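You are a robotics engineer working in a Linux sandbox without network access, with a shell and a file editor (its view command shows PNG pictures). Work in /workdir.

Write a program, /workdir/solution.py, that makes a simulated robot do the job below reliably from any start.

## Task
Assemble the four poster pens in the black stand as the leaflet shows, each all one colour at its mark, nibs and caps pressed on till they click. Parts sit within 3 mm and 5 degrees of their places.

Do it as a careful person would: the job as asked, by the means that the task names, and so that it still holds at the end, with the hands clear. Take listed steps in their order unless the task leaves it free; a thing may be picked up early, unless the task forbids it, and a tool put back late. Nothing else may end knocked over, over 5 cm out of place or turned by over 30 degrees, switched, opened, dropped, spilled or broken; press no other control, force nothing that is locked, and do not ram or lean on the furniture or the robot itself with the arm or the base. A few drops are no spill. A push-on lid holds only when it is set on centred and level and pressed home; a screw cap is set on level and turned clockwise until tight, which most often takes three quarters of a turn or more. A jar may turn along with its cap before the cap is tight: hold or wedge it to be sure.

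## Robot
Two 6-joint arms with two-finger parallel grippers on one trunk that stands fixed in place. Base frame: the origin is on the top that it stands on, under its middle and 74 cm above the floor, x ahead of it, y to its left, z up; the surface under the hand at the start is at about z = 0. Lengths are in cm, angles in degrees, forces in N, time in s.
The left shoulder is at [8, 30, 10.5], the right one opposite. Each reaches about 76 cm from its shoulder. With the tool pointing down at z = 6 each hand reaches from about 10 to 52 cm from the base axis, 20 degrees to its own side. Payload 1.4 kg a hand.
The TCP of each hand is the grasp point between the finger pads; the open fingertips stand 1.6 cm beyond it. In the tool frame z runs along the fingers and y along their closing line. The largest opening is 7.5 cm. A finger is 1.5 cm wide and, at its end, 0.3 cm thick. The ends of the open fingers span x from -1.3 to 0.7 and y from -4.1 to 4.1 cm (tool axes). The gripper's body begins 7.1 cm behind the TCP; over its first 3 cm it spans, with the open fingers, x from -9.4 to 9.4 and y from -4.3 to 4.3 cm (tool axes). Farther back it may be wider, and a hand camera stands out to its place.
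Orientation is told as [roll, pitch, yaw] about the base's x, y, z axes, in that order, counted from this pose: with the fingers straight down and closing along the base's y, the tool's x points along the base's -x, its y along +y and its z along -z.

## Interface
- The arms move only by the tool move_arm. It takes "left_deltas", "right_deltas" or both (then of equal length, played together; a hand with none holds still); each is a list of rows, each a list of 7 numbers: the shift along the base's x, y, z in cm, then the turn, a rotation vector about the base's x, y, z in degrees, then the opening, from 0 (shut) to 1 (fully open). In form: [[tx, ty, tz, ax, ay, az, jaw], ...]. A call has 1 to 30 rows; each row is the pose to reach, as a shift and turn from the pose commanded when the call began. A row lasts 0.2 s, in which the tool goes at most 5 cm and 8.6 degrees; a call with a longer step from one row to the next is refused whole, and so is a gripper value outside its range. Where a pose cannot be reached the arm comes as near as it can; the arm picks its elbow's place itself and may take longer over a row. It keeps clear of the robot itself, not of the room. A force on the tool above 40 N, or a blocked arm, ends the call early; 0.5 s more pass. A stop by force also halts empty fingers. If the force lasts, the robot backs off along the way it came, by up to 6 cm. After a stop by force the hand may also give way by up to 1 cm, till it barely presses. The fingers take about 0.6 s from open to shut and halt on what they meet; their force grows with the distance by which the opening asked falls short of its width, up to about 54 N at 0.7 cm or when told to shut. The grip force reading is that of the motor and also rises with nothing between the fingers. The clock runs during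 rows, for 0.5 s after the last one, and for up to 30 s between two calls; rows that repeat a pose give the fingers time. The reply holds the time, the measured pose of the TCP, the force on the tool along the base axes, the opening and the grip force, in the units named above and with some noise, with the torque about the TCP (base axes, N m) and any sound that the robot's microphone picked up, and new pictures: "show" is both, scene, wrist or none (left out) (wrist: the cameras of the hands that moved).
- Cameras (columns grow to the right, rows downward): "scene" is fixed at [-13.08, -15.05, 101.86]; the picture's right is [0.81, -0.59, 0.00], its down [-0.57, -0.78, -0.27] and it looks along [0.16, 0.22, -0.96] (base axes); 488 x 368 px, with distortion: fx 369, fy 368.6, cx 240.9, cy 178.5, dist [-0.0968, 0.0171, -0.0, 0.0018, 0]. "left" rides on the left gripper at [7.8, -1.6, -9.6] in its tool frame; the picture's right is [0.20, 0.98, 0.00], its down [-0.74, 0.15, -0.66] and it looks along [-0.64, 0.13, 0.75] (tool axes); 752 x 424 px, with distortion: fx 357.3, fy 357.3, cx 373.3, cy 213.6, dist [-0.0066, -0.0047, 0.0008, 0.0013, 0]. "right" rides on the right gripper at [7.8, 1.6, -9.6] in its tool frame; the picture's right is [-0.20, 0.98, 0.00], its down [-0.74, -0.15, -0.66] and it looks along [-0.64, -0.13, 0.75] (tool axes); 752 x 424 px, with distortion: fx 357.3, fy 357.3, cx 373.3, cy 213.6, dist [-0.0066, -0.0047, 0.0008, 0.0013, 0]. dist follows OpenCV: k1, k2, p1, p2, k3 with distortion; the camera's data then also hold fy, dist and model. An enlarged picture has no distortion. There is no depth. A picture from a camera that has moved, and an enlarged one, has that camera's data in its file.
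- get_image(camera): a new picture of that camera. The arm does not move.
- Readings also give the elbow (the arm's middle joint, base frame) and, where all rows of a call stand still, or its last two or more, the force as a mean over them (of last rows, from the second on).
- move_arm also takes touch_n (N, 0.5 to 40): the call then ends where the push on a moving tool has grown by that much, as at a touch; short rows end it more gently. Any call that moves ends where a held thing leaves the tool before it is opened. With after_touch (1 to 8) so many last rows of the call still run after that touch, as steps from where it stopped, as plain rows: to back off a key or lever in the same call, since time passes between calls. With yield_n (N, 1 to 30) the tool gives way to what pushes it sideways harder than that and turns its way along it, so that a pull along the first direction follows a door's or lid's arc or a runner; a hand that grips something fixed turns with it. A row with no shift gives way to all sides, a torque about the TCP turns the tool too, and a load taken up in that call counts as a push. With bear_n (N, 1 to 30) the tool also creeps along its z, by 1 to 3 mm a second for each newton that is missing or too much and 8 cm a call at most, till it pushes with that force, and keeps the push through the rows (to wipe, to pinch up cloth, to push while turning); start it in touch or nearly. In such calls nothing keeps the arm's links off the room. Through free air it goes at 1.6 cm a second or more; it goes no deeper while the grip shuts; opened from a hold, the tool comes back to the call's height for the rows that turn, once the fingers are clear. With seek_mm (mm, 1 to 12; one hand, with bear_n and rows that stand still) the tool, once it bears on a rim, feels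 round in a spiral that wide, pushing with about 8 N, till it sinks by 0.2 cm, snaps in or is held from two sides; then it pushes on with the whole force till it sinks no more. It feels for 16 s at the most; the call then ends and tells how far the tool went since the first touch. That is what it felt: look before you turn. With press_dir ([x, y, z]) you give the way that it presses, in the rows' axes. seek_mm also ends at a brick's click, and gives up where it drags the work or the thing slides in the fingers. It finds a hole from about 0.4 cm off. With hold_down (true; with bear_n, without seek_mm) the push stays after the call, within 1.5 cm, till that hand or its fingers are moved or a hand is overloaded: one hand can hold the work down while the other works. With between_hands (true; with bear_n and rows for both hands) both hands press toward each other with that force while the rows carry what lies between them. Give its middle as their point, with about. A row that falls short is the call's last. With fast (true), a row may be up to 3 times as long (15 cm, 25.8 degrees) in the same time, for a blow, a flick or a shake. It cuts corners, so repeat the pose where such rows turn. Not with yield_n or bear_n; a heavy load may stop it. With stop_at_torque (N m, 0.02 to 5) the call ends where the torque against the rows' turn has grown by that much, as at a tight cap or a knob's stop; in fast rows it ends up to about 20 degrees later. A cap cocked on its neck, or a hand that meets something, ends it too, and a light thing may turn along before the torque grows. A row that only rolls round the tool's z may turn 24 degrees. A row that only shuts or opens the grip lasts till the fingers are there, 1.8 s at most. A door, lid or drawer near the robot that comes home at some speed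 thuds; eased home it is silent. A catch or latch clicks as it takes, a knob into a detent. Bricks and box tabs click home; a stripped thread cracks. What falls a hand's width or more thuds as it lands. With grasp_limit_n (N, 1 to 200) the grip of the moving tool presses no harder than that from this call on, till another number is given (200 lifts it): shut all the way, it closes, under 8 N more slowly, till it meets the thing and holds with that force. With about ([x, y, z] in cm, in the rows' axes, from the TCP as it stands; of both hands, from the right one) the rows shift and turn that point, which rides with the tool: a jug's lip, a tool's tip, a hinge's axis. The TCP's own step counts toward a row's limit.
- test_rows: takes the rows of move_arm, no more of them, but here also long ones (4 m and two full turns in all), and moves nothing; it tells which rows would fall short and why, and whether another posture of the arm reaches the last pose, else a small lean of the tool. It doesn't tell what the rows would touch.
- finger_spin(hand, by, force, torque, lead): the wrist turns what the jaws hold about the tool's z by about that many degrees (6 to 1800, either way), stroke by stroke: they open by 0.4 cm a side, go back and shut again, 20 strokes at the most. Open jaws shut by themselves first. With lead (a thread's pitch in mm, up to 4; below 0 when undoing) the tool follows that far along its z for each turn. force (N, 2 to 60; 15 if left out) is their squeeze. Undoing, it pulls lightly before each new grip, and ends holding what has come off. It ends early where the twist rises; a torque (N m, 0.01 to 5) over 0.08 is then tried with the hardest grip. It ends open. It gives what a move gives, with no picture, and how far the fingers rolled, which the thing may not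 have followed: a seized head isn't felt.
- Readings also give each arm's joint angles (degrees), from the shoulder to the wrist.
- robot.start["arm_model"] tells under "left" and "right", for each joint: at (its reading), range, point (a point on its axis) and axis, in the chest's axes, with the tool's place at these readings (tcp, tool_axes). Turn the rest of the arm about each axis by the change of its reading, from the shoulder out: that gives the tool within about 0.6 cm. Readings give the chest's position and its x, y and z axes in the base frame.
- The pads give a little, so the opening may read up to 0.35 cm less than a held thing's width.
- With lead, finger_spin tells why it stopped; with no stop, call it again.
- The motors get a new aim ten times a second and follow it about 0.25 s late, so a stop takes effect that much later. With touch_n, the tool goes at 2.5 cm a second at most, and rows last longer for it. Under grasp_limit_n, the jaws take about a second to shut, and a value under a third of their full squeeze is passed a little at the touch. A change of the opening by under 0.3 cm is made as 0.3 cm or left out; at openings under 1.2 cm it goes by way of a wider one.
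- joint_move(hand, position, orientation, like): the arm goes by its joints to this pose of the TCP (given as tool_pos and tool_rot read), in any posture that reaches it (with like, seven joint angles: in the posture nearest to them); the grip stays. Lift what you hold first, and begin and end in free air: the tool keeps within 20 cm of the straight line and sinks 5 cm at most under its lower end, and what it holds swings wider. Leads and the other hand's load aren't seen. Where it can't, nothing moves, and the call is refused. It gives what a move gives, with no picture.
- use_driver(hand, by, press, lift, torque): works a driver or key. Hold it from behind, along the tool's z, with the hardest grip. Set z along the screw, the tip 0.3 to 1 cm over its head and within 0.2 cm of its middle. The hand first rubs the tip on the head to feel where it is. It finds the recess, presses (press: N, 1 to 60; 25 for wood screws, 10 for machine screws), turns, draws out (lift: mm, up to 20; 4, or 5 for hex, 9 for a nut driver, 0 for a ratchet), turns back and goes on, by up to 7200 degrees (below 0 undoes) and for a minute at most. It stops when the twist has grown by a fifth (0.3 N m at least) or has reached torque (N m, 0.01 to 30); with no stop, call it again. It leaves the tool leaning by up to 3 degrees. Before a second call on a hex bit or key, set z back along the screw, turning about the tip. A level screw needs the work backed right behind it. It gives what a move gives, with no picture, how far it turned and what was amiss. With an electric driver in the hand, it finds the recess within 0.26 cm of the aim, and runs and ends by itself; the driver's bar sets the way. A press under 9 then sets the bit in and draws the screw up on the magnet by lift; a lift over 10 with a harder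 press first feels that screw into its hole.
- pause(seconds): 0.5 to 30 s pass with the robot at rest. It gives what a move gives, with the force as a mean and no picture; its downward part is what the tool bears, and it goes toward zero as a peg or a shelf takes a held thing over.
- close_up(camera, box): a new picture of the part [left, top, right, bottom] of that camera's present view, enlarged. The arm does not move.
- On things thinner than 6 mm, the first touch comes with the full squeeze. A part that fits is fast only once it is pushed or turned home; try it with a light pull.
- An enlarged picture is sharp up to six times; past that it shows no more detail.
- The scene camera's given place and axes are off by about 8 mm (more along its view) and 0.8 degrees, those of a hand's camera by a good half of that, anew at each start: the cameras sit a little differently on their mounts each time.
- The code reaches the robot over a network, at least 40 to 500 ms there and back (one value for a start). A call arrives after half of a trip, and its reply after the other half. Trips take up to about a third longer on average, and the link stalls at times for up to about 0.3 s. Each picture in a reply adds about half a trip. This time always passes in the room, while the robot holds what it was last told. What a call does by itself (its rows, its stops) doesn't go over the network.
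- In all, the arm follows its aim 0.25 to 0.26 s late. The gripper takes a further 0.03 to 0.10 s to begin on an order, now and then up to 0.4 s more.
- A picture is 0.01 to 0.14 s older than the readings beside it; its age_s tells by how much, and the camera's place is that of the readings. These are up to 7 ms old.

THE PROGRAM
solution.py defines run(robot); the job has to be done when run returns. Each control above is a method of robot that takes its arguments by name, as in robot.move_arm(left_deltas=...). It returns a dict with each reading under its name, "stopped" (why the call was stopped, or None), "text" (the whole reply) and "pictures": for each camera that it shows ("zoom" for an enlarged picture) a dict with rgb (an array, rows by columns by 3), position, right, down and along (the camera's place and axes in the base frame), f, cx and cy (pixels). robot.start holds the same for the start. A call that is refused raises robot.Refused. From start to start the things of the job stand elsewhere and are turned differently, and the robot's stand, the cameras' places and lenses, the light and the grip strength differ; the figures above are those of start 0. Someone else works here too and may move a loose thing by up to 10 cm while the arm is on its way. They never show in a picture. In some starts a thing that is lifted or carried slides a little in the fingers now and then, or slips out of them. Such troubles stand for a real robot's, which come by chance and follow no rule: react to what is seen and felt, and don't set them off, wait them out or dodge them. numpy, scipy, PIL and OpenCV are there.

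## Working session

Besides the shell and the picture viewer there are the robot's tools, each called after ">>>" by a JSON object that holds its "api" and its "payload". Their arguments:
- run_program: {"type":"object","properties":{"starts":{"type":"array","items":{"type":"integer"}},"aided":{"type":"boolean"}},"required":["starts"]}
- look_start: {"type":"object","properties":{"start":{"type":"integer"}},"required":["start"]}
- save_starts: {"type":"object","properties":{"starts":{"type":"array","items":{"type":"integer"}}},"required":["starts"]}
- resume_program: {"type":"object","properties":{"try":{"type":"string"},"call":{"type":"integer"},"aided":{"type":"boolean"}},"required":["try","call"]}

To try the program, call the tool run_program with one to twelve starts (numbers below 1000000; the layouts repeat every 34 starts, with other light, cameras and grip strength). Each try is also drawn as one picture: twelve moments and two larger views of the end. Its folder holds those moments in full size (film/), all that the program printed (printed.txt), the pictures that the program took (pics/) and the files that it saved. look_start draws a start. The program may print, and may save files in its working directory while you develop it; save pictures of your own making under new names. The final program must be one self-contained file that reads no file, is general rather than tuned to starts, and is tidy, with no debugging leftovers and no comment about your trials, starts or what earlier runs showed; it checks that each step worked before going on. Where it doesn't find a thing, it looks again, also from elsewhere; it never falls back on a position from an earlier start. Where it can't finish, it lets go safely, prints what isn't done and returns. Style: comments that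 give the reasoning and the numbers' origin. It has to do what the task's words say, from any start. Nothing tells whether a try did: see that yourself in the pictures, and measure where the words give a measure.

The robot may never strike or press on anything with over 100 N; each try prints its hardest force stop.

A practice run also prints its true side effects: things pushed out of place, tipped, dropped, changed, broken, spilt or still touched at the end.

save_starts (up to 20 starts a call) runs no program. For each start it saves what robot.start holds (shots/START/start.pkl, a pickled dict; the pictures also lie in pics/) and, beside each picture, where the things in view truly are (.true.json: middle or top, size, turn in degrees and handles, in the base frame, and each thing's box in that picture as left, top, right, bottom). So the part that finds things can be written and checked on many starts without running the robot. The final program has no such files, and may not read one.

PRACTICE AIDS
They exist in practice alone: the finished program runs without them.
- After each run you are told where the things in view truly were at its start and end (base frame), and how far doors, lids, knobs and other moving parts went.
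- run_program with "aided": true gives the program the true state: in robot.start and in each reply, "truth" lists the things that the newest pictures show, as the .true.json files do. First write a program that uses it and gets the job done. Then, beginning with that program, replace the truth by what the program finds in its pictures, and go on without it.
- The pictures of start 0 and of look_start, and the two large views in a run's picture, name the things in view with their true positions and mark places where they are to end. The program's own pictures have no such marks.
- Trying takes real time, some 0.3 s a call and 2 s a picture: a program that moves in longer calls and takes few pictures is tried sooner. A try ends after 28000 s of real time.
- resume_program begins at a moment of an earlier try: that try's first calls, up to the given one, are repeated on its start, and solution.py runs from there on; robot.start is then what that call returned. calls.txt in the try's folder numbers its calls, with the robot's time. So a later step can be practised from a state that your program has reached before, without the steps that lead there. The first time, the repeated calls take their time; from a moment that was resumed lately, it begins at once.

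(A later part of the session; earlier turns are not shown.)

```bash
cd /workdir && cat src/80_job.py
```

```text
# ------------------------------------------------------------------------------------------------
# The assembly
# ------------------------------------------------------------------------------------------------

# For each shape: what it goes into or onto, the height of its foot over that one's foot when it is
# home, and how far above that the two first meet. The barrel's height counts from the table.
SEATS = {BARREL: (None, HOLE_FLOOR, STAND_SIZE[2] - HOLE_FLOOR), CORE: (BARREL, 0.35, 8.85),
         NIB: (BARREL, 8.4, 0.8), CAP: (NIB, 1.08, 3.0)}
HOVER = 1.8  # above the meeting place: more than the arm sags, plus the calibration's error
CORE_DEPTH = 5.0  # the fingers cannot follow the core into the barrel; from there it slides home
CARRY_FORCE, ROUGH_FORCE = 30, 12
AWKWARD = 8  # the cost of a plan for a nib that lies in the open is about 7
PATIENCE = 8  # tries for each part


def between_pads(held):
    """The nearest pose (tool frame) that flat pads allow: the axis in their middle plane."""
    return shift(held[:3, 3] * [1, 0, 1]) @ turn(1, np.degrees(np.arctan2(held[0, 2], held[2, 2])))


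def upright_at(tool, held, place):
    """The tool pose nearest to this one in which the held part stands upright at place."""
    now = tool @ held
    axis = np.cross(now[:3, 2], Z)
    straight = twist(np.r_[0, 0, 0, unit(axis) * angle_between(now[:3, 2], Z)]) @ now
    return pose(straight[:3, :3], place) @ inverse(held)


def correct(views, move):
    """Moves the arm of these pictures within the model of the room."""
    views[0].arm.local = move @ views[0].arm.local
    for view in views:
        view.place()


class Job(Cell):
    stand_in_doubt, last_trouble = False, None

    def base_of(self, part):
        return self.parts.get((SEATS[part.shape][0], part.colour))

    def seat(self, part):
        """Where the part's foot is to end. A pen may lean a little, so its top is what counts."""
        _, height, entry = SEATS[part.shape]
        if part.shape is BARREL:
            return carry(self.stand, [[SLOT_X[part.colour], HOLE_Y, height]])[0]
        return carry(self.base_of(part).pose, [(height + entry) * Z])[0] - entry * Z

    def way_in(self, part):
        """The part's pose where the fingers let go, and how far above that it hovers."""
        entry = SEATS[part.shape][2]
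        depth = 2.5 if part.shape is CORE else entry
        return shift(self.seat(part) + (entry - depth) * Z), depth + HOVER

    def seats(self, part):
        """A part that got lost may have come to rest in its own place."""
        base = self.base_of(part)
        return super().seats(part) + ([shift(self.seat(part))] if base and base.fitted and part.shape is not CORE else [])

    def anchor(self, views, mark, hiding=(), spread=1.0):
        """Corrects the arm's calibration where it is now, by the stand or a rack in its pictures."""
        solids = self.solids([mark]) + list(hiding)
        known, outline = (self.stand, stand_outline(solids)) if mark is STAND else (mark.top, mark.outline(solids))
        fit = fit_outline(views, outline, known, spread * np.array([0.5, 0.5, 0.4, 0.8, 0.8, 1]), 0.7 * spread)
        note("anchor", "stand" if mark is STAND else "rack", "f%.2f n%d" % (fit.found, fit.count), untwist(inverse(known) @ fit.pose))
        if fit.found < 0.6 or fit.count < 15:
            return False
        correct(views, known @ inverse(fit.pose))
        return True

    def inspect(self, arm, part):
        """Measures a resting part, and its near neighbours, from the waiting hand."""
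        marks = sorted([STAND] + self.racks,
                       key=lambda mark: length((self.stand if mark is STAND else mark.top)[:2, 3] - part.pose[:2, 3]))
        wide = arm.look()
        anchored = any(self.anchor([wide], mark) for mark in marks[:2])
        hull = part.shape.hull(part.pose)
        near = [other for other in self.parts.values() if other is not part and not other.fitted
                and any(solid.distance(hull).min() < 2 for solid in other.solids())]
        view = arm.frame(np.vstack([other.shape.hull(other.pose) for other in [part] + near]), 1.0)
        solids = self.solids([part])
        fit = fit_part([view], part, part.pose, solids, reach=0.6)
        if fit.merit < SURE[part.shape] and not part.fitted:
            note_fit("doubt", view, part, fit)
            unknown = unexplained(view, self.screens(), [other for other in self.parts.values() if other is not part])
            fit = max([fit] + [found for found, _ in self.finds(view, part, unknown, solids)], key=lambda fit: fit.merit)
        note_fit("inspect", view, part, fit)
        at = fit.pose if part.fitted else self.rested(view, part, fit.pose)
        if fit.merit < SURE[part.shape] - 0.15 or at is None:
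            if part.fitted:  # the stand tells where it should be, and the fingers will tell if it is
                return
            part.lose(part.pose)
            raise Trouble("the %s is not where it was" % part.name)
        # So near, the part's size tells its distance as well as an anchor does, and better than the calibration.
        correct([view], shift((0.5 if anchored else 1) * (at - fit.pose)[:3, 3]))
        note("   rested", (at - fit.pose)[:3, 3])
        part.move_to(at)
        if abs(at[2, 2]) < 0.9 or part.certainty < 1:
            part.pose = part.weigh(part.pose, way_round(view, part, part.pose, solids))
        for other in near:
            fit = fit_part([view], other, other.pose, self.solids([other]), reach=0.6)
            note_fit("near", view, other, fit)
            if fit.merit > SURE[other.shape] and (at := self.rested(view, other, fit.pose)) is not None:
                other.move_to(at)

    def reach_for(self, pick):
        """Takes the open fingers round the part; if one lands on something, they try again a little aside."""
        arm = pick.arm
        for aside in (0, 0.15, -0.15, 0.3, -0.3):
            tool, waiting = pick.tool @ shift(aside * Y), arm.command
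            for share in np.linspace(1, 0, int(length(pick.off)) + 2)[1:]:
                arm.settle(shift(share * pick.off) @ tool, (0.25, 0.4) if share else (0.18, 0.12), 4)
                if arm.bearing:
                    break
            if arm.miss(tool)[2] > -0.35:
                return
            note("landed", arm.miss(tool), arm.force)
            arm.play(np.linspace(arm.command, waiting, 5)[1:])
            arm.settle(shift(pick.off) @ tool, (0.4, 0.5), 2)
        raise Trouble("the fingers do not get down")

    def grasp(self, part, pick, force):
        """Shuts the fingers on a part; gives the pick as it was finally made."""
        arm = pick.arm
        part.tried.append(pick.tool)
        self.go(arm, arm.joints_for(shift(pick.off) @ pick.tool))
        arm.set_jaw(pick.opening)
        self.inspect(arm, part)
        again = [new for new in picks(self, arm, part, pick.rough, pick) if angle_between(new.off, pick.off) < 30]
        if not again:
            raise Trouble("the %s needs another grip" % part.name)
        pick = min(again, key=lambda pick: pick.cost)
        note("pick lean %d open %.2f cost %.2f" % (pick.lean, pick.opening, pick.cost))
        arm.set_jaw(pick.opening)
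        self.reach_for(pick)
        arm.set_jaw(0, grasp_limit_n=force)
        note("grip", arm.opening, arm.reply[arm.side + "_gripper_force"], arm.miss(pick.tool))
        # The pads give by up to 0.35 cm; in a rough grip the part may settle in any way.
        least, most = (HOLDS[part.shape][0], pick.width + 0.35) if pick.rough else (pick.width - 0.38, pick.width + 0.15)
        if not least < (width := arm.opening) < most:
            arm.set_jaw(pick.opening)
            self.back_off(arm, part)
            if part.fitted and width < least:
                part.lose(part.pose)
            raise Trouble("the fingers missed the %s" % part.name)
        arm.part, arm.rough = part, pick.rough
        arm.held = pick.held if width > 2 * part.shape.radius + 0.1 and pick.rough else between_pads(inverse(arm.tool) @ part.pose)
        return pick

    def choose(self, part):
        """A pick for putting the part in or, if all of those are awkward, for laying it down elsewhere."""
        pick, cost = plan(self, part, *self.way_in(part))
        if cost > AWKWARD and part.moves < PATIENCE:
            rough, rough_cost = plan(self, part, rough=True)
            pick = rough if AWKWARD + 0.7 * rough_cost + 2 * part.moves < cost else pick
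        if pick is None:
            if part.failures % 2:  # its pose may have been misjudged
                part.lose(part.pose)
            raise Trouble("there is no grip for the %s" % part.name)
        return pick

    def fetch(self, part):
        """Gives the arm that holds the part, fit to be put in."""
        while not (arm := self.holder(part)) or arm.rough:
            if arm:
                self.put_down(arm)
                continue
            pick = self.choose(part)
            pick = self.grasp(part, pick, ROUGH_FORCE if pick.rough else CARRY_FORCE)
            part.pose, start = None, pick.arm.tool
            for share in (1 / 3, 2 / 3, 1):
                pick.arm.slide(shift(share * pick.off) @ start)
        return arm

    def aim(self, arm, first):
        """Measures the held part and its place in one picture."""
        part, base = arm.part, self.base_of(arm.part)
        mouth = self.seat(part) + SEATS[part.shape][2] * Z
        views = [arm.look()] if first else []
        anchored = first and self.anchor(views, STAND, part.solids(arm.tool @ arm.held))
        shown = [part.shape.hull(arm.tool @ arm.held), circle(mouth, 1, 8)[0]] + [mouth - 3.5 * Z] * bool(base)
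        views.append(arm.frame(np.vstack(shown), 0.9))
        view, hiding = views[-1], part.solids(arm.tool @ arm.held)
        if base:
            spread = [0.15, 0.15, 0.05, 1, 1] if anchored else [0.4, 0.4, 0.15, 1, 1] if first else [0.1, 0.1, 0.03, 0.3, 0.3]
            fit = fit_part(views, base, base.pose, self.solids([base]) + hiding, spread, 0.5 if first else 0.25)
            note_fit("target", view, base, fit)
            note("   moved", untwist(inverse(base.pose) @ fit.pose))
            seen = fit.found > 0.55 and fit.count > 20
            base.pose = fit.pose if seen else base.pose
            seen |= anchored and fit.count <= 20  # it is hidden, but the stand tells where it is
        else:
            seen = self.anchor(views, STAND, hiding, 0.3)
        if first and not seen:
            self.stand_in_doubt = True
            raise Trouble("the place for the %s is not where it was" % part.name)
        guess, solids = view.tool @ arm.held, self.solids()
        fit = fit_part([view], part, guess, solids, [0.3, 0.2, 0.3, 2, 3] if first else [0.15, 0.1, 0.1, 0.7, 1], 0.5 if first else 0.25)
        if fit.found < 0.55:  # it may have slid or swung between the pads
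            note_fit("doubt", view, part, fit)
            grip = shift(carry(inverse(arm.held), [FINGERTIP / 2])[0] * Z)
            fits = [fit_part([view], part, guess @ grip @ shift([x, 0, z]) @ turn(1, swing) @ inverse(grip), solids, [0.4, 0.2, 0.4, 2, 5], 0.5)
                    for x, z, swing in grid([0], [-1.4, -0.7, 0, 0.7], [-20, -10, 0, 10, 20])]
            best = max(fits, key=lambda fit: fit.found * min(fit.count, 60))
            fit = best if best.found > fit.found + 0.15 else fit
        note_fit("held", view, part, fit)
        note("   moved in hand", untwist(inverse(guess) @ fit.pose), "off", fit.pose[:3, 3] - self.seat(part))
        if fit.found > 0.5:
            arm.held = inverse(view.tool) @ fit.pose

    def over_seat(self, arm, height):
        """The tool's pose in which the held part is this high above where it first meets its place."""
        return upright_at(arm.tool, arm.held, self.seat(arm.part) + (SEATS[arm.part.shape][2] + height) * Z)

    def enter(self, arm, depth, aside):
        """Lowers the held part by up to 0.8 cm past the rim of its place; False if that is in its way."""
        return all(arm.settle(shift(aside) @ self.over_seat(arm, height), (np.inf, 0.24), 2)
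                   for height in np.linspace(0.1, -min(depth, 0.8), 4))

    def sink(self, arm, depth):
        """Lowers the held part on to this depth, and lets its place guide it; False if it sticks."""
        for _ in range(12):
            left = -arm.miss(self.over_seat(arm, -depth))[2]
            if left < 0.24 or arm.bearing:
                break
            arm.slide(upright_at(arm.tool, arm.held, (arm.tool @ arm.held)[:3, 3] - min(left, 0.7) * Z))
        return left < 0.7

    def search_pattern(self, arm):
        """Offsets to try in turn. Seen from the side, a part's distance is known from its size alone: that
        scatters by 0.2 cm, and makes the part go too far by as much. So then the spiral is drawn out."""
        sight = (arm.tool @ arm.held)[:3, 3] - (arm.tool @ arm.mount)[:3, 3]
        side_on, ahead = ramp(angle_between(sight, -Z), 50, 70), unit(sight * [1, 1, 0])
        for attempt in range(12):
            a, b, _ = carry(turn(2, 137 * attempt), [0.07 * np.sqrt(max(attempt - 1, 0)) * X])[0]
            yield (a + side_on * (1.2 * a - 0.2)) * ahead + b * (1 - 0.5 * side_on) * np.cross(Z, ahead)

    def insert(self, arm):
        part = arm.part
        goal, rise = self.way_in(part)
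        tool, cost = placings(self, arm, part, arm.held, arm.opening, goal, rise)
        if cost == np.inf:
            raise Trouble("the hand has no room to put the %s in" % part.name)
        self.go(arm, arm.joints_for(raised(tool, rise)))
        self.aim(arm, True)
        arm.snapped = False
        arm.settle(self.over_seat(arm, 0.9), (0.3, 0.3), 3)
        depth = SEATS[part.shape][2] - (0.1 if part.shape is BARREL else 0.25)
        if part.shape is CORE:
            depth = min(CORE_DEPTH, carry(inverse(arm.held), PAD_RIM)[:, 2].min() - 0.4)
        # The wrist is too soft to slide a part that has caught on the rim, so it lifts off and tries anew,
        # in a widening spiral. Going steadily down keeps the joints' friction on one side, and errors small.
        for attempt, aside in enumerate(self.search_pattern(arm)):
            above = arm.command
            for height in (0.6, 0.35):
                arm.slide(shift(aside) @ self.over_seat(arm, height))
            if attempt % 3 == 0:
                self.aim(arm, False)
            if self.enter(arm, depth, aside) and self.sink(arm, depth):
                part.fitted = True
                note("in", attempt, aside, (arm.tool @ arm.held)[:3, 3] - self.seat(part), arm.force)
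                return
            note("blocked")
            arm.play(np.linspace(arm.command, above, 4)[1:])
            arm.slide(self.over_seat(arm, 1.0))
        part.certainty = 0
        raise Trouble("the %s does not go in" % part.name)

    def free_spots(self, arm, part):
        """Open patches of the table round the racks, near to the arm but not too near to the robot."""
        row = [self.stand[1, 3]] + [rack.top[1, 3] for rack in self.racks]
        spots = grid(np.arange(14, 30, 1.5), np.arange(min(row) - 19, max(row) + 19, 1.5), [1])
        room = np.min([solid.distance(spots) for solid in self.solids()], 0)
        worth = np.minimum(room, part.shape.length / 2 + 5) - abs(spots[:, 0] - 22) / 6 - [stretch(arm, shift(spot)) for spot in spots]
        for _ in range(4):
            yield spots[worth.argmax()]
            worth[length(spots - spots[worth.argmax()]) < 9] = -99

    def ways_down(self, arm):
        """Yields poses of the held part on free spots, each with the tool's pose and a cost; easy ones first.

        The last 0.6 cm are gone by feel; from an awkward grip the part has to fall a little."""
        part, shape = arm.part, arm.part.shape
        spots = list(self.free_spots(arm, part))
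        for lift in (0.6, 1.1, 1.7, 2.5, 3.5):
            stances = [(0, 0)] * (lift < 1 and shape is not CORE) + [(shape.lying[0], heading) for heading in range(0, 360, 30)]
            options = []
            for spot, (tilt, heading) in itertools.product(spots, stances):
                goal = shift(spot) @ turn(2, heading) @ turn(1, tilt) @ shift(-Z * shape.length / 2)
                goal = raised(goal, -shape.hull(goal)[:, 2].min())
                tool, cost = placings(self, arm, part, arm.held, arm.opening, raised(goal, lift), 2.4)
                options += [(goal, tool, cost / 3 + lift)] * int(cost < np.inf)
            yield from sorted(options, key=lambda option: option[2] + self.random.uniform(0, 1) * (option[0][2, 2] < 0.9))[:25]

    def put_down(self, arm):
        """Sets the held part down on the table, where it is easy to take again."""
        part, best = arm.part, (np.inf, None, None)
        for count, (goal, tool, cost) in enumerate(self.ways_down(arm)):
            part.pose, part.tried, arm.part = goal, [], None
            best = min(best, (cost + min(plan(self, part, *self.way_in(part))[1], 25), goal, tool), key=lambda option: option[0])
            part.pose, arm.part = None, part
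            if best[0] < AWKWARD - 2 + count / 3:
                break
        cost, goal, tool = best
        if tool is None:
            raise Trouble("there is no room to put the %s down" % part.name)
        note("put down", part.name, goal[:3, 3], goal[:3, 2], cost, (tool @ arm.held)[2, 3] - goal[2, 3])
        self.go(arm, arm.joints_for(raised(tool, 2.4)))
        for height in (1.5, 0.7, 0.1, -0.3, -0.6, -0.8):
            if not arm.bearing:
                arm.slide(raised(tool, height))
        self.release(arm)
        part.pose, part.moves = goal, part.moves + 1

    def press(self, arm):
        """Pushes straight down on the held part, harder step by step, till it snaps."""
        part = arm.part
        arm.set_jaw(0, grasp_limit_n=200)
        rest = arm.command
        for force in range(6, 50, 3):
            if arm.snapped or arm.force > 35:  # the robot stops at 40 N
                break
            lead = pressing(arm, arm.q, self.seat(part), force) - arm.q
            if not arm.play(np.linspace(arm.command, rest + lead, 3)[1:]):
                break
            note("press", force, (arm.tool @ arm.held)[:3, 3] - self.seat(part), arm.reply[arm.side + "_ft_force"])
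        arm.play(np.linspace(arm.command, rest, 5)[1:])
        part.clicked = arm.snapped

    def back_off(self, arm, part):
        """Takes the open fingers clear of the part, as far as the arm can."""
        start, off = arm.tool, way_off(arm, part, arm.tool)
        for share in (1 / 3, 1, 1):
            goal = shift(share * off) @ start
            if joint_room(arm.joints_for(goal)) < 0 or length(arm.slide(goal)) < 0.6 and share == 1:
                break

    def release(self, arm):
        part, arm.part = arm.part, None
        part.pose = arm.tool @ arm.held
        arm.play([arm.q + 0.3 * (arm.command - arm.q)], jaw=arm.opening + 1.2)
        self.back_off(arm, part)

    def check(self, arm, part):
        """Looks whether the part is in its place; if the hand's view does not show it, from other sides."""
        shown = self.base_of(part) if part.shape is CORE else part
        part.pose, wides = shift(self.seat(part)), []
        hull = np.vstack([shown.shape.hull(shown.pose), part.pose[:3, 3] - Z])
        for _ in range(3):
            wides.append(self.look_over(hull[::7], wides, (16, 26)) if wides else arm.look())
            self.anchor(wides[-1:], STAND)
            views = [wides[-1], wides[-1].arm.frame(hull, 1.0)]
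            fit = fit_part(views, shown, shown.pose, self.solids([shown]), [0.2, 0.2, 0.5, 2, 2])
            note_fit("check", views[-1], shown, fit)
            note("   off", fit.pose[:3, 3] - self.seat(shown))
            if fit.found > 0.55 and fit.count > 20 and length(fit.pose[:3, 3] - self.seat(shown)) < 0.8:
                shown.pose = fit.pose
                note(*["   sticks", likeness(views[-1], part, raised(part.pose, 2.8), self.solids([part]))] * (part.shape is CORE))
                return
            if part.shape in (NIB, CAP):  # it has snapped, or else the fingers will feel for it
                return
        part.lose(part.pose)
        self.stand_in_doubt = True
        raise Trouble("the %s is not in its place" % part.name)

    def holder(self, part):
        return next((arm for arm in self.arms if arm.part is part), None)

    def advance(self, part):
        """Takes a part from wherever it is to its place, and presses it home if it is one that snaps."""
        if self.stand_in_doubt:
            self.find_stand_again()
            self.stand_in_doubt = False
        if part.sought:
            self.search(part)
            part.fitted = length(part.pose[:3, 3] - self.seat(part)) < 0.8 and part.pose[2, 2] > 0.99
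        if not part.fitted:
            arm = self.fetch(part)
            self.insert(arm)
            if part.shape in (NIB, CAP) and (arm.snapped or can_press(arm.tool)):
                self.press(arm)
            self.release(arm)
            self.check(arm, part)
        if not self.done(part):
            pick = plan(self, part)[0]
            if pick is None:
                raise Trouble("there is no grip to press the %s with" % part.name)
            arm = pick.arm
            arm.snapped = False
            self.grasp(part, pick, 200)
            self.press(arm)
            self.release(arm)
            self.check(arm, part)
        if not self.done(part):
            raise Trouble("the %s did not snap" % part.name)

    def done(self, part):
        return part.fitted and (part.clicked or part.shape in (BARREL, CORE))

    def recover(self):
        """After a trouble: notes what has slipped out, and lifts the hands off the work."""
        for arm in self.arms:
            if arm.part:
                arm.play([arm.command] * 4)  # empty fingers have shut by then
                if arm.part.fitted:
                    self.release(arm)
                elif arm.opening < HOLDS[arm.part.shape][0]:
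                    note("lost", arm.part.name, arm.tool[:3, 3])
                    arm.part.lose(arm.tool)
                    arm.part = None
            for _ in range(4):
                up = raised(arm.tool, 1.2)
                if self.space(arm, arm.opening).clearance(arm.q)[0] > 1 or joint_room(arm.joints_for(up)) < 0:
                    break
                arm.slide(up)

    def attempt(self, step, *arguments):
        """Runs a step; after a trouble the hands are made safe, and False is given."""
        try:
            step(*arguments)
            return True
        except (Trouble, ValueError) as trouble:  # the latter from a fit to a picture that shows too little
            note("TROUBLE", trouble, "" if isinstance(trouble, Trouble) else traceback.format_exc())
            self.last_trouble = trouble
            with contextlib.suppress(Trouble):
                self.recover()
            return False

    def stage(self, shape):
        """One step of the leaflet, for all pens that have come this far."""
        before = SHAPES[:SHAPES.index(shape)]
        parts = [self.parts[shape, colour] for colour in range(4) if all(self.done(self.parts[s, colour]) for s in before)]
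        while left := [part for part in parts if not self.done(part) and part.failures < PATIENCE]:
            # A part that gave trouble comes last: its neighbours may make room.
            part = min(left, key=lambda part: (part.failures, part.pose is None or part.pose[2, 2] < 0.9))
            # While it is in the hand it gets a second chance; after that, a new grip.
            if self.attempt(self.advance, part) or self.holder(part) and self.attempt(self.advance, part):
                continue
            part.failures += 1
            part.trouble = self.last_trouble
            self.empty_hands()

    def empty_hands(self):
        """Puts down what is held; if no way to a free spot is found, then right below."""
        for arm in self.arms:
            for step in (self.put_down, self.put_down, self.put_down, self.let_go):
                if arm.part:
                    self.attempt(step, arm)

    def let_go(self, arm):
        """Lowers the held part as far as there is room, and opens the fingers there."""
        part, space = arm.part, self.space(arm, arm.opening)
        for _ in range(40):
            if arm.bearing or space.clearance(arm.joints_for(raised(arm.tool, -0.7)))[0] < 0:
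                break
            arm.slide(raised(arm.tool, -0.7))
        self.release(arm)
        part.lose(part.pose)

    def work(self):
        for step in (self.measure_mounts, self.calibrate_on_stand, self.find_furniture, self.find_parts):
            if not any(self.attempt(step) for _ in range(3)):
                return
        note("SURVEYED", [part.name for part in self.parts.values() if part.pose is None], dump_stage(self, "survey"))
        for shape in SHAPES:
            self.stage(shape)
            note("STAGE DONE", shape.name, dump_stage(self, shape.name))
        # What was wedged in may be free, now that the other parts are gone.
        for part in self.parts.values():
            part.failures = min(part.failures, PATIENCE - 3)
        for shape in SHAPES:
            self.stage(shape)

    def finish(self):
        """Folds the empty hands away, and tells what is not done."""
        self.empty_hands()
        for arm in sorted(self.arms, key=lambda arm: -abs(arm.q - parked(arm.side)).max()):
            any(self.attempt(self.travel, arm, parked(arm.side)) for _ in range(3))
        undone = [part for part in self.parts.values() if not self.done(part)]
        if not self.surveyed:
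            print("Nothing is assembled: %s." % self.last_trouble)
        for part in undone if self.surveyed else ():
            print("Not done: the %s (%s)." % (part.name, part.trouble or "the step before it is not done"))
        if not undone:
            print("All four pens are assembled.")


def run(robot):
    job = Job(robot)
    job.work()
    job.finish()
```

```bash
cd /workdir && cat src/60_cell.py
```

```text
# ------------------------------------------------------------------------------------------------
# The work cell: what is known of the room, and how to get about in it and look at it
# ------------------------------------------------------------------------------------------------

# The hands keep to the near part of the table, which they can survey. What lies beyond counts as filled.
NEAR_AREA = grid(np.arange(10, 35, 4), np.arange(-30, 80, 4), [1])
BEYOND = [Box(shift([67, 0, 0]), (60, 260, 26)), Box(shift([76, 0, 20]), (50, 260, 80)),
          Box(shift([-27, 0, 0]), (40, 260, 40))]
# Until the survey is done: no part is taller than 11 cm, and a leaflet may lean back behind them.
UNSURVEYED = [Box(shift([40, 0, 0]), (64, 260, 22)), Box(shift([31.5, 40, 0]) @ turn(1, 27) @ shift([6, 0, 16]), (12, 124, 32))]


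# The merit above which a fit is taken for the part; false fits seldom pass 0.4.
SURE = {BARREL: 0.62, CORE: 0.7, NIB: 0.52, CAP: 0.7}
STAND = "stand"


def parked(side):
    """Folded up high and turned outward, clear of the other arm's way."""
    return np.array([92 * SIDES[side], -22, 85, 72, 0, 0], float)


class Cell:
    def __init__(self, robot):
        self.random = np.random.default_rng(0)
        self.arms = [Arm(robot, side) for side in SIDES]
        self.views, self.stand, self.leaflet, self.racks = [], None, None, []
        self.parts = {(shape, colour): Part(shape, colour) for shape in SHAPES for colour in range(4)}
        self.surveyed, self.sightings = False, []

    def other(self, arm):
        return self.arms[arm is self.arms[0]]

    def solids(self, without=()):
        """All that stands on the table, but for the given parts and racks (or STAND)."""
        solids = robot_body() + ([self.leaflet] if self.leaflet else [])
        solids += [rack.solid for rack in self.racks if rack not in without] + self.pegs()
        if self.stand is not None and STAND not in without:
            solids.append(Box(self.stand @ shift(Z * STAND_SIZE[2] / 2), STAND_SIZE))
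        return solids + [solid for part in self.parts.values() if part not in without for solid in part.solids()]

    def pegs(self):
        """The bare pegs: in the row where caps stand, across from the nibs."""
        pegs = []
        for rack in self.racks:
            feet = [(part.shape, carry(inverse(rack.top), part.pose[None, :3, 3])[0]) for part in self.parts.values()
                    if part.pose is not None and part.pose[2, 2] > 0.99 and rack.under(part.pose[None, :3, 3])[0]]
            rack.peg_side = np.sign(sum(foot[1] * ((shape is CAP) - (shape is NIB)) for shape, foot in feet)) or rack.peg_side
            rows = [ROW_Y * rack.peg_side] if rack.peg_side else [-ROW_Y, ROW_Y]
            pegs += [Rod(*carry(rack.top, [place, place + PEG_HEIGHT * Z]), PEG_RADIUS) for place in grid(SLOT_X, rows, [0])
                     if rack.height == RACK_HEIGHTS[0] and all(length((foot - place)[:2]) > 1 for _, foot in feet)]
        return pegs

    def screens(self):
        """What hides the table, or shows the pens' colours without being a part."""
        marks = [Box(self.stand @ shift([0, MARK_Y, MARK_TOP]), (18, 2, 0.1))]
        return robot_body() + marks + ([self.leaflet] if self.leaflet else [])

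    def support(self, points):
        """The height of the surface under these points."""
        on_stand = (abs(carry(inverse(self.stand), points)[..., :2]) < STAND_SIZE[:2] / 2).all(-1)
        return np.max([on_stand * STAND_SIZE[2]] + [rack.under(points) * rack.height for rack in self.racks], 0)

    def seats(self, part):
        """The poses in which the part would stand in a rack or in the stand."""
        feet = [foot for rack in self.racks for foot in rack.seats(part.shape)]
        feet += list(carry(self.stand, grid(SLOT_X, [HOLE_Y], [HOLE_FLOOR]))) * (part.shape is BARREL)
        return [shift(foot) for foot in feet]

    def rested(self, view, part, at):
        """The pose slid along the line of sight till the part rests, since its size tells its distance
        less well; None if nothing is there to rest on."""
        shape, middle, lowest = part.shape, part.shape.middle(at), part.shape.hull(at)[:, 2].min()
        holes = [seat[2, 3] for seat in self.seats(part) if at[2, 2] > 0.98 and length(seat[:2, 3] - at[:2, 3]) < 3.5]
        sight, furniture = middle - view.camera[:3, 3], self.solids(self.parts.values())
        levels = {0, *(holes or self.support(shape.hull(at)))}
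        for level in sorted((level for level in levels if abs(lowest - level) < 1.2), key=lambda level: abs(lowest - level)):
            rest = shift(-sight * (lowest - level) / min(sight[2], -0.4 * length(sight))) @ at
            axis = carry(rest, np.linspace(0.5, shape.length - 0.5, 8)[:, None] * Z)
            if level in holes or min(solid.distance(axis).min() for solid in furniture if solid.span > 3) > -0.2:
                return rest
        return None

    def arm_solids(self, arm, q):
        """An arm as rods, for the other one to keep off."""
        frames = arm.true_links(q)
        joints = [frames[k][:3, 3] for k in (1, 2, 3)] + [carry(frames[5], [[0, 0, 3]])[0], frames[6][:3, 3]]
        hand = Box(frames[6] @ shift([0.5, 0, -6]), (21, 9, 15))
        return [Rod(a - 3 * unit(b - a), b + 3 * unit(b - a), 6) for a, b in zip(joints, joints[1:4])] + [hand]

    def space(self, arm, opening, without=(), other_at=None):
        other = self.other(arm)
        solids = self.solids(without) + BEYOND + ([] if self.surveyed else UNSURVEYED)
        solids += self.arm_solids(other, other.q if other_at is None else other_at)
        return Space(arm, opening, solids, arm.part is not None and arm.part not in without)

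    def go(self, arm, goal):
        """Takes an arm to these joint angles; the other one is parked first."""
        other = self.other(arm)
        if abs(other.q - parked(other.side)).max() > 8:
            self.travel(other, parked(other.side))
        self.travel(arm, goal)

    def travel(self, arm, goal):
        way = self.space(arm, arm.opening).path(arm.q, goal, self.random)
        note(*["NO WAY", arm.side, arm.q, goal, arm.held] * (way is None))
        arm.local = np.eye(4)
        if way is None or not arm.follow(way):
            raise Trouble("the %s arm found no free way" % arm.side)

    def viewpoints(self, arm, targets, distances, elevations, count):
        """Free postures in which the camera has one of the targets above or beside the fingertips."""
        tries, draw = 60 * count, self.random.uniform
        aims = targets[self.random.integers(len(targets), size=tries)]
        cameras = (shift(aims) @ turn(2, draw(-180, 180, tries)) @ turn(1, 90 + draw(*elevations, tries))
                   @ turn(2, draw(0, 180, tries)) @ shift(-Z * draw(*distances, (tries, 1)))
                   @ turn(1, draw(-30, 30, tries)) @ turn(0, draw(-22, 5, tries)))
        q = arm.joints_for(cameras @ inverse(arm.mount))
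        q = q[(joint_room(q) > 4) & (self.surveyed | (arm.true_tool(q)[:, 2, 3] > 15))][:4 * count]
        space = self.space(arm, FULL_OPENING, other_at=parked(self.other(arm).side))
        return q[space.clearance(q) > (2 if self.surveyed else 2.9)][:count]

    def sight_lines(self, arm, q, points):
        """From the points to the camera in each posture; and which of them the picture would show."""
        tools = arm.true_tool(q)
        cameras = tools @ arm.mount
        shown = arm.lens.inside(arm.lens.pixels(carry(inverse(cameras), points)), 12)
        in_hand = carry(inverse(tools), points)
        shown[shown] = ~behind_hand(in_hand[shown], arm.mount[:3, 3], arm.opening, 0.3)
        return cameras[:, None, :3, 3] - points, shown

    def look_over(self, points, earlier, distances=(22, 40)):
        """Takes the picture that adds most to the earlier views of these points."""
        seen = [(view.camera[:3, 3] - points, view.sees(points, self.solids())) for view in earlier]
        best = (0, None, None)
        for arm in self.arms:
            q = self.viewpoints(arm, points, distances, (45, 90), 120)
            if not len(q):
                continue
            lines, shown = self.sight_lines(arm, q, points)
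            gain = shown * ramp(length(lines), 60, 24) * ramp(unit(lines)[..., 2], 0.4, 0.75)
            for line, was_seen in seen:  # a view from nearly the same side adds little
                again = 0.35 + 0.6 * ramp(angle_between(lines, line), 35, 10)
                gain = gain * (1 - again * was_seen * ramp(length(line), 55, 28))
            for k in np.argsort(-gain.sum(1))[:12]:
                score = gain[k] @ ~in_shadow(points, points[0] + lines[k, 0], self.solids(), 0.1)
                score *= 1 if abs(arm.q - parked(arm.side)).max() > 8 else 0.8  # changing arms takes time
                best = max(best, (score, arm, q[k]), key=lambda option: option[0])
        if best[1] is None:
            raise Trouble("no place to look from")
        self.go(best[1], best[2])
        self.views.append(best[1].look())
        return self.views[-1]

    def measure_mounts(self):
        for arm in self.arms:
            views = [arm.look()]
            for opening in (4.5, 1.5):
                arm.play([arm.command] * 4, jaw=opening)
                views.append(arm.look())
            views.append(arm.zoom(views[-1].project(arm.tool[:3, 3]), 2.5))
            arm.mount = arm.finger_mount = find_mount(views)[0]
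            # Folding up before turning keeps the hand above all that has not been seen yet.
            arm.follow([arm.q, np.r_[arm.q[0], parked(arm.side)[1:]], parked(arm.side)])

    def sight_stand(self, view):
        """A sighting of the stand from where the arm is, or None; from afar the picture is enlarged."""
        fit = find_stand(view)
        middle = self.stand if fit is None else fit.pose
        views = [view]
        if middle is not None and length(middle[:3, 3] - view.camera[:3, 3]) > 28:
            views.append(view.arm.zoom(view.project(middle[:3, 3] + 3 * Z), length(middle[:3, 3] - view.camera[:3, 3]) / 19))
            fit = find_stand(views[1]) or fit
        if fit is None:
            return None
        fit = fit_outline(views, stand_outline(), fit.pose, [2] * 3 + [6] * 3, 0.15)
        # The leaflet shows stands too, but none of them level and on the table.
        if fit.found < 0.7 or abs(fit.pose[2, 3]) > 4 or angle_between(fit.pose[:3, 2], Z) > 12:
            return None
        return 0, view, inverse(view.camera) @ fit.pose, fit.covariance

    def recalibrate(self):
        marks, misfits = calibrate(self.arms, [self.stand] + [rack.top for rack in self.racks], self.sightings)
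        self.stand, self.racks = marks[0], [Rack(top) for top in marks[1:]]
        for view in self.views:
            view.place()
        return misfits

    def calibrate_on_stand(self):
        for _ in range(14):
            sighting = self.sight_stand(self.look_over(NEAR_AREA, self.views, (30, 45)))
            if sighting:
                self.stand, self.sightings = levelled(sighting[1].camera @ sighting[2]), [sighting]
                self.recalibrate()
                break
        else:
            raise Trouble("the stand is nowhere to be seen")
        for arm in (sighting[1].arm, self.other(sighting[1].arm)):
            tried = [view.q for _, view, _, _ in self.sightings if view.arm is arm]
            blocking = robot_body() + self.arm_solids(self.other(arm), parked(self.other(arm).side))
            for _ in range(12):
                if sum(view.arm is arm for _, view, _, _ in self.sightings) >= 5:
                    break
                # Postures as unlike each other as can be tell the most about the joints.
                marks = carry(self.stand, grid(SLOT_X, [MARK_Y, HOLE_Y], [MARK_TOP]))
                far = max(36, length(self.stand[:2, 3] - [6, 30 * SIDES[arm.side]]) - 15)
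                q = self.viewpoints(arm, marks[2:6], (19, far), (30, 90), 200)
                if not len(q):
                    continue
                lines, shown = self.sight_lines(arm, q, marks)
                novelty = np.min([length(q - old) for old in tried], 0) if tried else 200 - length(q - arm.q)
                order = np.argsort(-novelty * shown.mean(1) ** 3)[:40]
                tried.append(q[min(order, key=lambda k: in_shadow(marks, marks[0] + lines[k, 0], blocking, 0.5).sum() // 2)])
                self.go(arm, tried[-1])
                self.views.append(arm.look())
                sighting = self.sight_stand(self.views[-1])
                if sighting:
                    self.sightings.append(sighting)
                    self.recalibrate()

    def find_furniture(self):
        """The leaflet and the racks; the racks then extend the calibration to where the parts are."""
        area = NEAR_AREA[abs(NEAR_AREA[:, 1] - self.stand[1, 3]) < 40]
        for count in (4, 3, 3, 3):
            for _ in range(count):
                self.look_over(area, self.views)
            self.leaflet = find_leaflet(self.views, self.random)
            self.racks = find_racks(self.views, self.screens())
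            if self.leaflet and len(self.racks) == 2:
                break
        for number, rack in enumerate(self.racks, 1):
            corners = carry(rack.top, grid([-9, 0, 9], [-4.5, 4.5], [0]))
            for arm in self.arms:
                for view in best_views([view for view in self.views if view.arm is arm], corners, self.screens(), 4):
                    fit = sight_rack(view, rack)
                    if fit:
                        self.sightings.append((number, view, inverse(view.camera) @ fit.pose, 2 * fit.covariance))
        self.recalibrate()
        self.leaflet = find_leaflet(self.views, self.random)

    def suspects(self, view, wanted):
        """Pixels and places of the patches in the wanted parts' colours that nothing known explains."""
        unknown = unexplained(view, self.screens(), self.parts.values())
        spots = np.array([px for colour in {part.colour for part in wanted if part.sought}
                          for px, _ in patches(view, colour, unknown)]).reshape(-1, 2)
        places = on_plane(view, spots, 2)
        near = abs(places[:, 0] - 21) < 23
        return spots[near], places[near]

    def scan(self, wanted, area, count, witnesses=()):
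        """Looks for the wanted parts from up to count places, enlarging every patch that may be one.

        witnesses are earlier pictures that still hold."""
        earlier = []
        while len(earlier) < count and any(part.sought for part in wanted):
            hints = [self.suspects(view, wanted)[1] for view in earlier]
            view = self.look_over(np.vstack([area] + 4 * hints), earlier, (20, 32))
            earlier.append(view)
            done = []
            for _ in range(5):
                spots, places = self.suspects(view, wanted)
                far = length(places - view.camera[:3, 3])
                new = (far < 45) & ~np.any([(abs(spots - middle) < reach).all(1) for middle, reach in done], 0)
                if not new.any():
                    break
                # A window of about 23 x 13 cm round the patch that has most others near it.
                spots, times = spots[new], np.clip(far[new].mean() / 11, 1.6, 4)
                reach = view.size / 2 / times - 3 * view.f[0] / far[new].mean()
                near = (abs(spots - spots[:, None]) < 1.3 * reach).all(-1)
                group = spots[near[near.sum(1).argmax()]]
                done.append(((group.min(0) + group.max(0)) / 2, 1.01 * np.maximum(reach, 0)))
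                self.identify(view.arm.zoom(done[-1][0], times), wanted, [*witnesses, *earlier])
        for part in wanted:
            part.sought &= part.pose is None

    def find_parts(self):
        self.scan(list(self.parts.values()), NEAR_AREA[abs(NEAR_AREA[:, 1] - self.stand[1, 3]) < 40], 12, self.views[:])
        self.surveyed = True

    def search(self, part):
        """Looks for a part round where it was last, then everywhere."""
        if part.last_place is not None:
            self.find_rack_again(part)
            area = grid(np.arange(-10, 11, 2.5), np.arange(-10, 11, 2.5), [1]) + part.last_place * [1, 1, 0]
            self.scan([part], area[area[:, 0] > 5], 4)
        self.scan([part], grid(np.arange(2, 40, 4), np.arange(-40, 84, 4), [1]), 12)
        if part.pose is None:
            part.failures += 2  # a search takes long
            raise Trouble("the %s is nowhere to be seen" % part.name)

    def find_rack_again(self, part):
        """A part that is not in its place may have gone with its rack; then so have the others."""
        for rack in [rack for rack in self.racks if rack.under(part.last_place[None])[0]]:
            area, views = grid(np.arange(-15, 16, 3), np.arange(-15, 16, 3), [0]) + rack.top[:3, 3], []
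            while len(views) < 4 and not any(sight_rack(view, rack) for view in views):
                views.append(self.look_over(area, views, (26, 38)))
            for found in find_racks(views, self.screens()) if len(views) == 4 else ():
                if found.height == rack.height:
                    top = min(found.top, found.top @ turn(2, 180), key=lambda top: angle_between(top[:3, 0], rack.top[:3, 0]))
                    move = top @ inverse(rack.top)
                    note("rack moved", step_between(rack.top, top))
                    for other in self.parts.values():
                        if other.pose is not None and rack.under(other.pose[None, :3, 3])[0]:
                            other.pose = move @ other.pose
                    part.last_place = carry(move, [part.last_place])[0]
                    self.racks[self.racks.index(rack)] = Rack(top)

    def find_stand_again(self):
        """Finds the stand after it may have been moved; what is in it goes along."""
        area, earlier = grid(np.arange(-12, 13, 4), np.arange(-12, 13, 4), [4]) + self.stand[:3, 3], []
        for _ in range(6):
            earlier.append(self.look_over(area, earlier, (28, 40)))
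            sighting = self.sight_stand(earlier[-1])
            if sighting:
                move = levelled(earlier[-1].camera @ sighting[2]) @ inverse(self.stand)
                note("stand moved", step_between(self.stand, move @ self.stand))
                self.stand = move @ self.stand
                for part in self.parts.values():
                    part.pose = move @ part.pose if part.fitted else part.pose
                return
        raise Trouble("the stand is nowhere to be seen")

    def finds(self, view, part, unknown, solids):
        """The part's best fits anywhere in a picture, each with the pose in which it would rest."""
        starts = [at for at in self.seats(part) if likeness(view, part, at, solids) > 0.35]
        for px, area in patches(view, part.colour, unknown):
            if (area < 2.2) if part.shape is NIB else (area > 1.2):
                starts += guesses(view, part, px, unknown, self.support)
        fits = sorted((fit_part([view], part, at, solids) for at in starts), key=lambda fit: -fit.merit)
        rests = [(fit, self.rested(view, part, fit.pose)) for fit in fits if fit.merit > 0.3]
        return [(fit, at) for fit, at in rests if at is not None][:3]

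    def identify(self, view, wanted, witnesses):
        for shape in (BARREL, CORE, CAP, NIB):  # the larger parts first, so that they explain their patches
            missing = [part for part in wanted if part.shape is shape and part.sought]
            unknown = unexplained(view, self.screens(), self.parts.values()) if missing else None
            for part in missing:
                solids = self.solids([other for other in self.parts.values() if other.sought])
                for fit, at in self.finds(view, part, unknown, solids):
                    at = next((seat for seat in self.seats(part) if at[2, 2] > 0.98 and length(seat[:3, 3] - at[:3, 3]) < 1.2), at)
                    score = fit.merit + borne_out(witnesses, view, part, at, solids)
                    note_fit("seen", view, part, fit)
                    note("   score", score)
                    # For false finds the two merits add up to 1.1 at the most, for true ones mostly to over 1.4.
                    if score > max(part.score, 1.05):
                        part.score = score
                        part.move_to(at)
                if part.pose is not None:
                    part.pose = part.weigh(part.pose, way_round(view, part, part.pose, solids))
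                    part.sought = part.score < 1.35 or part.certainty < 1
```

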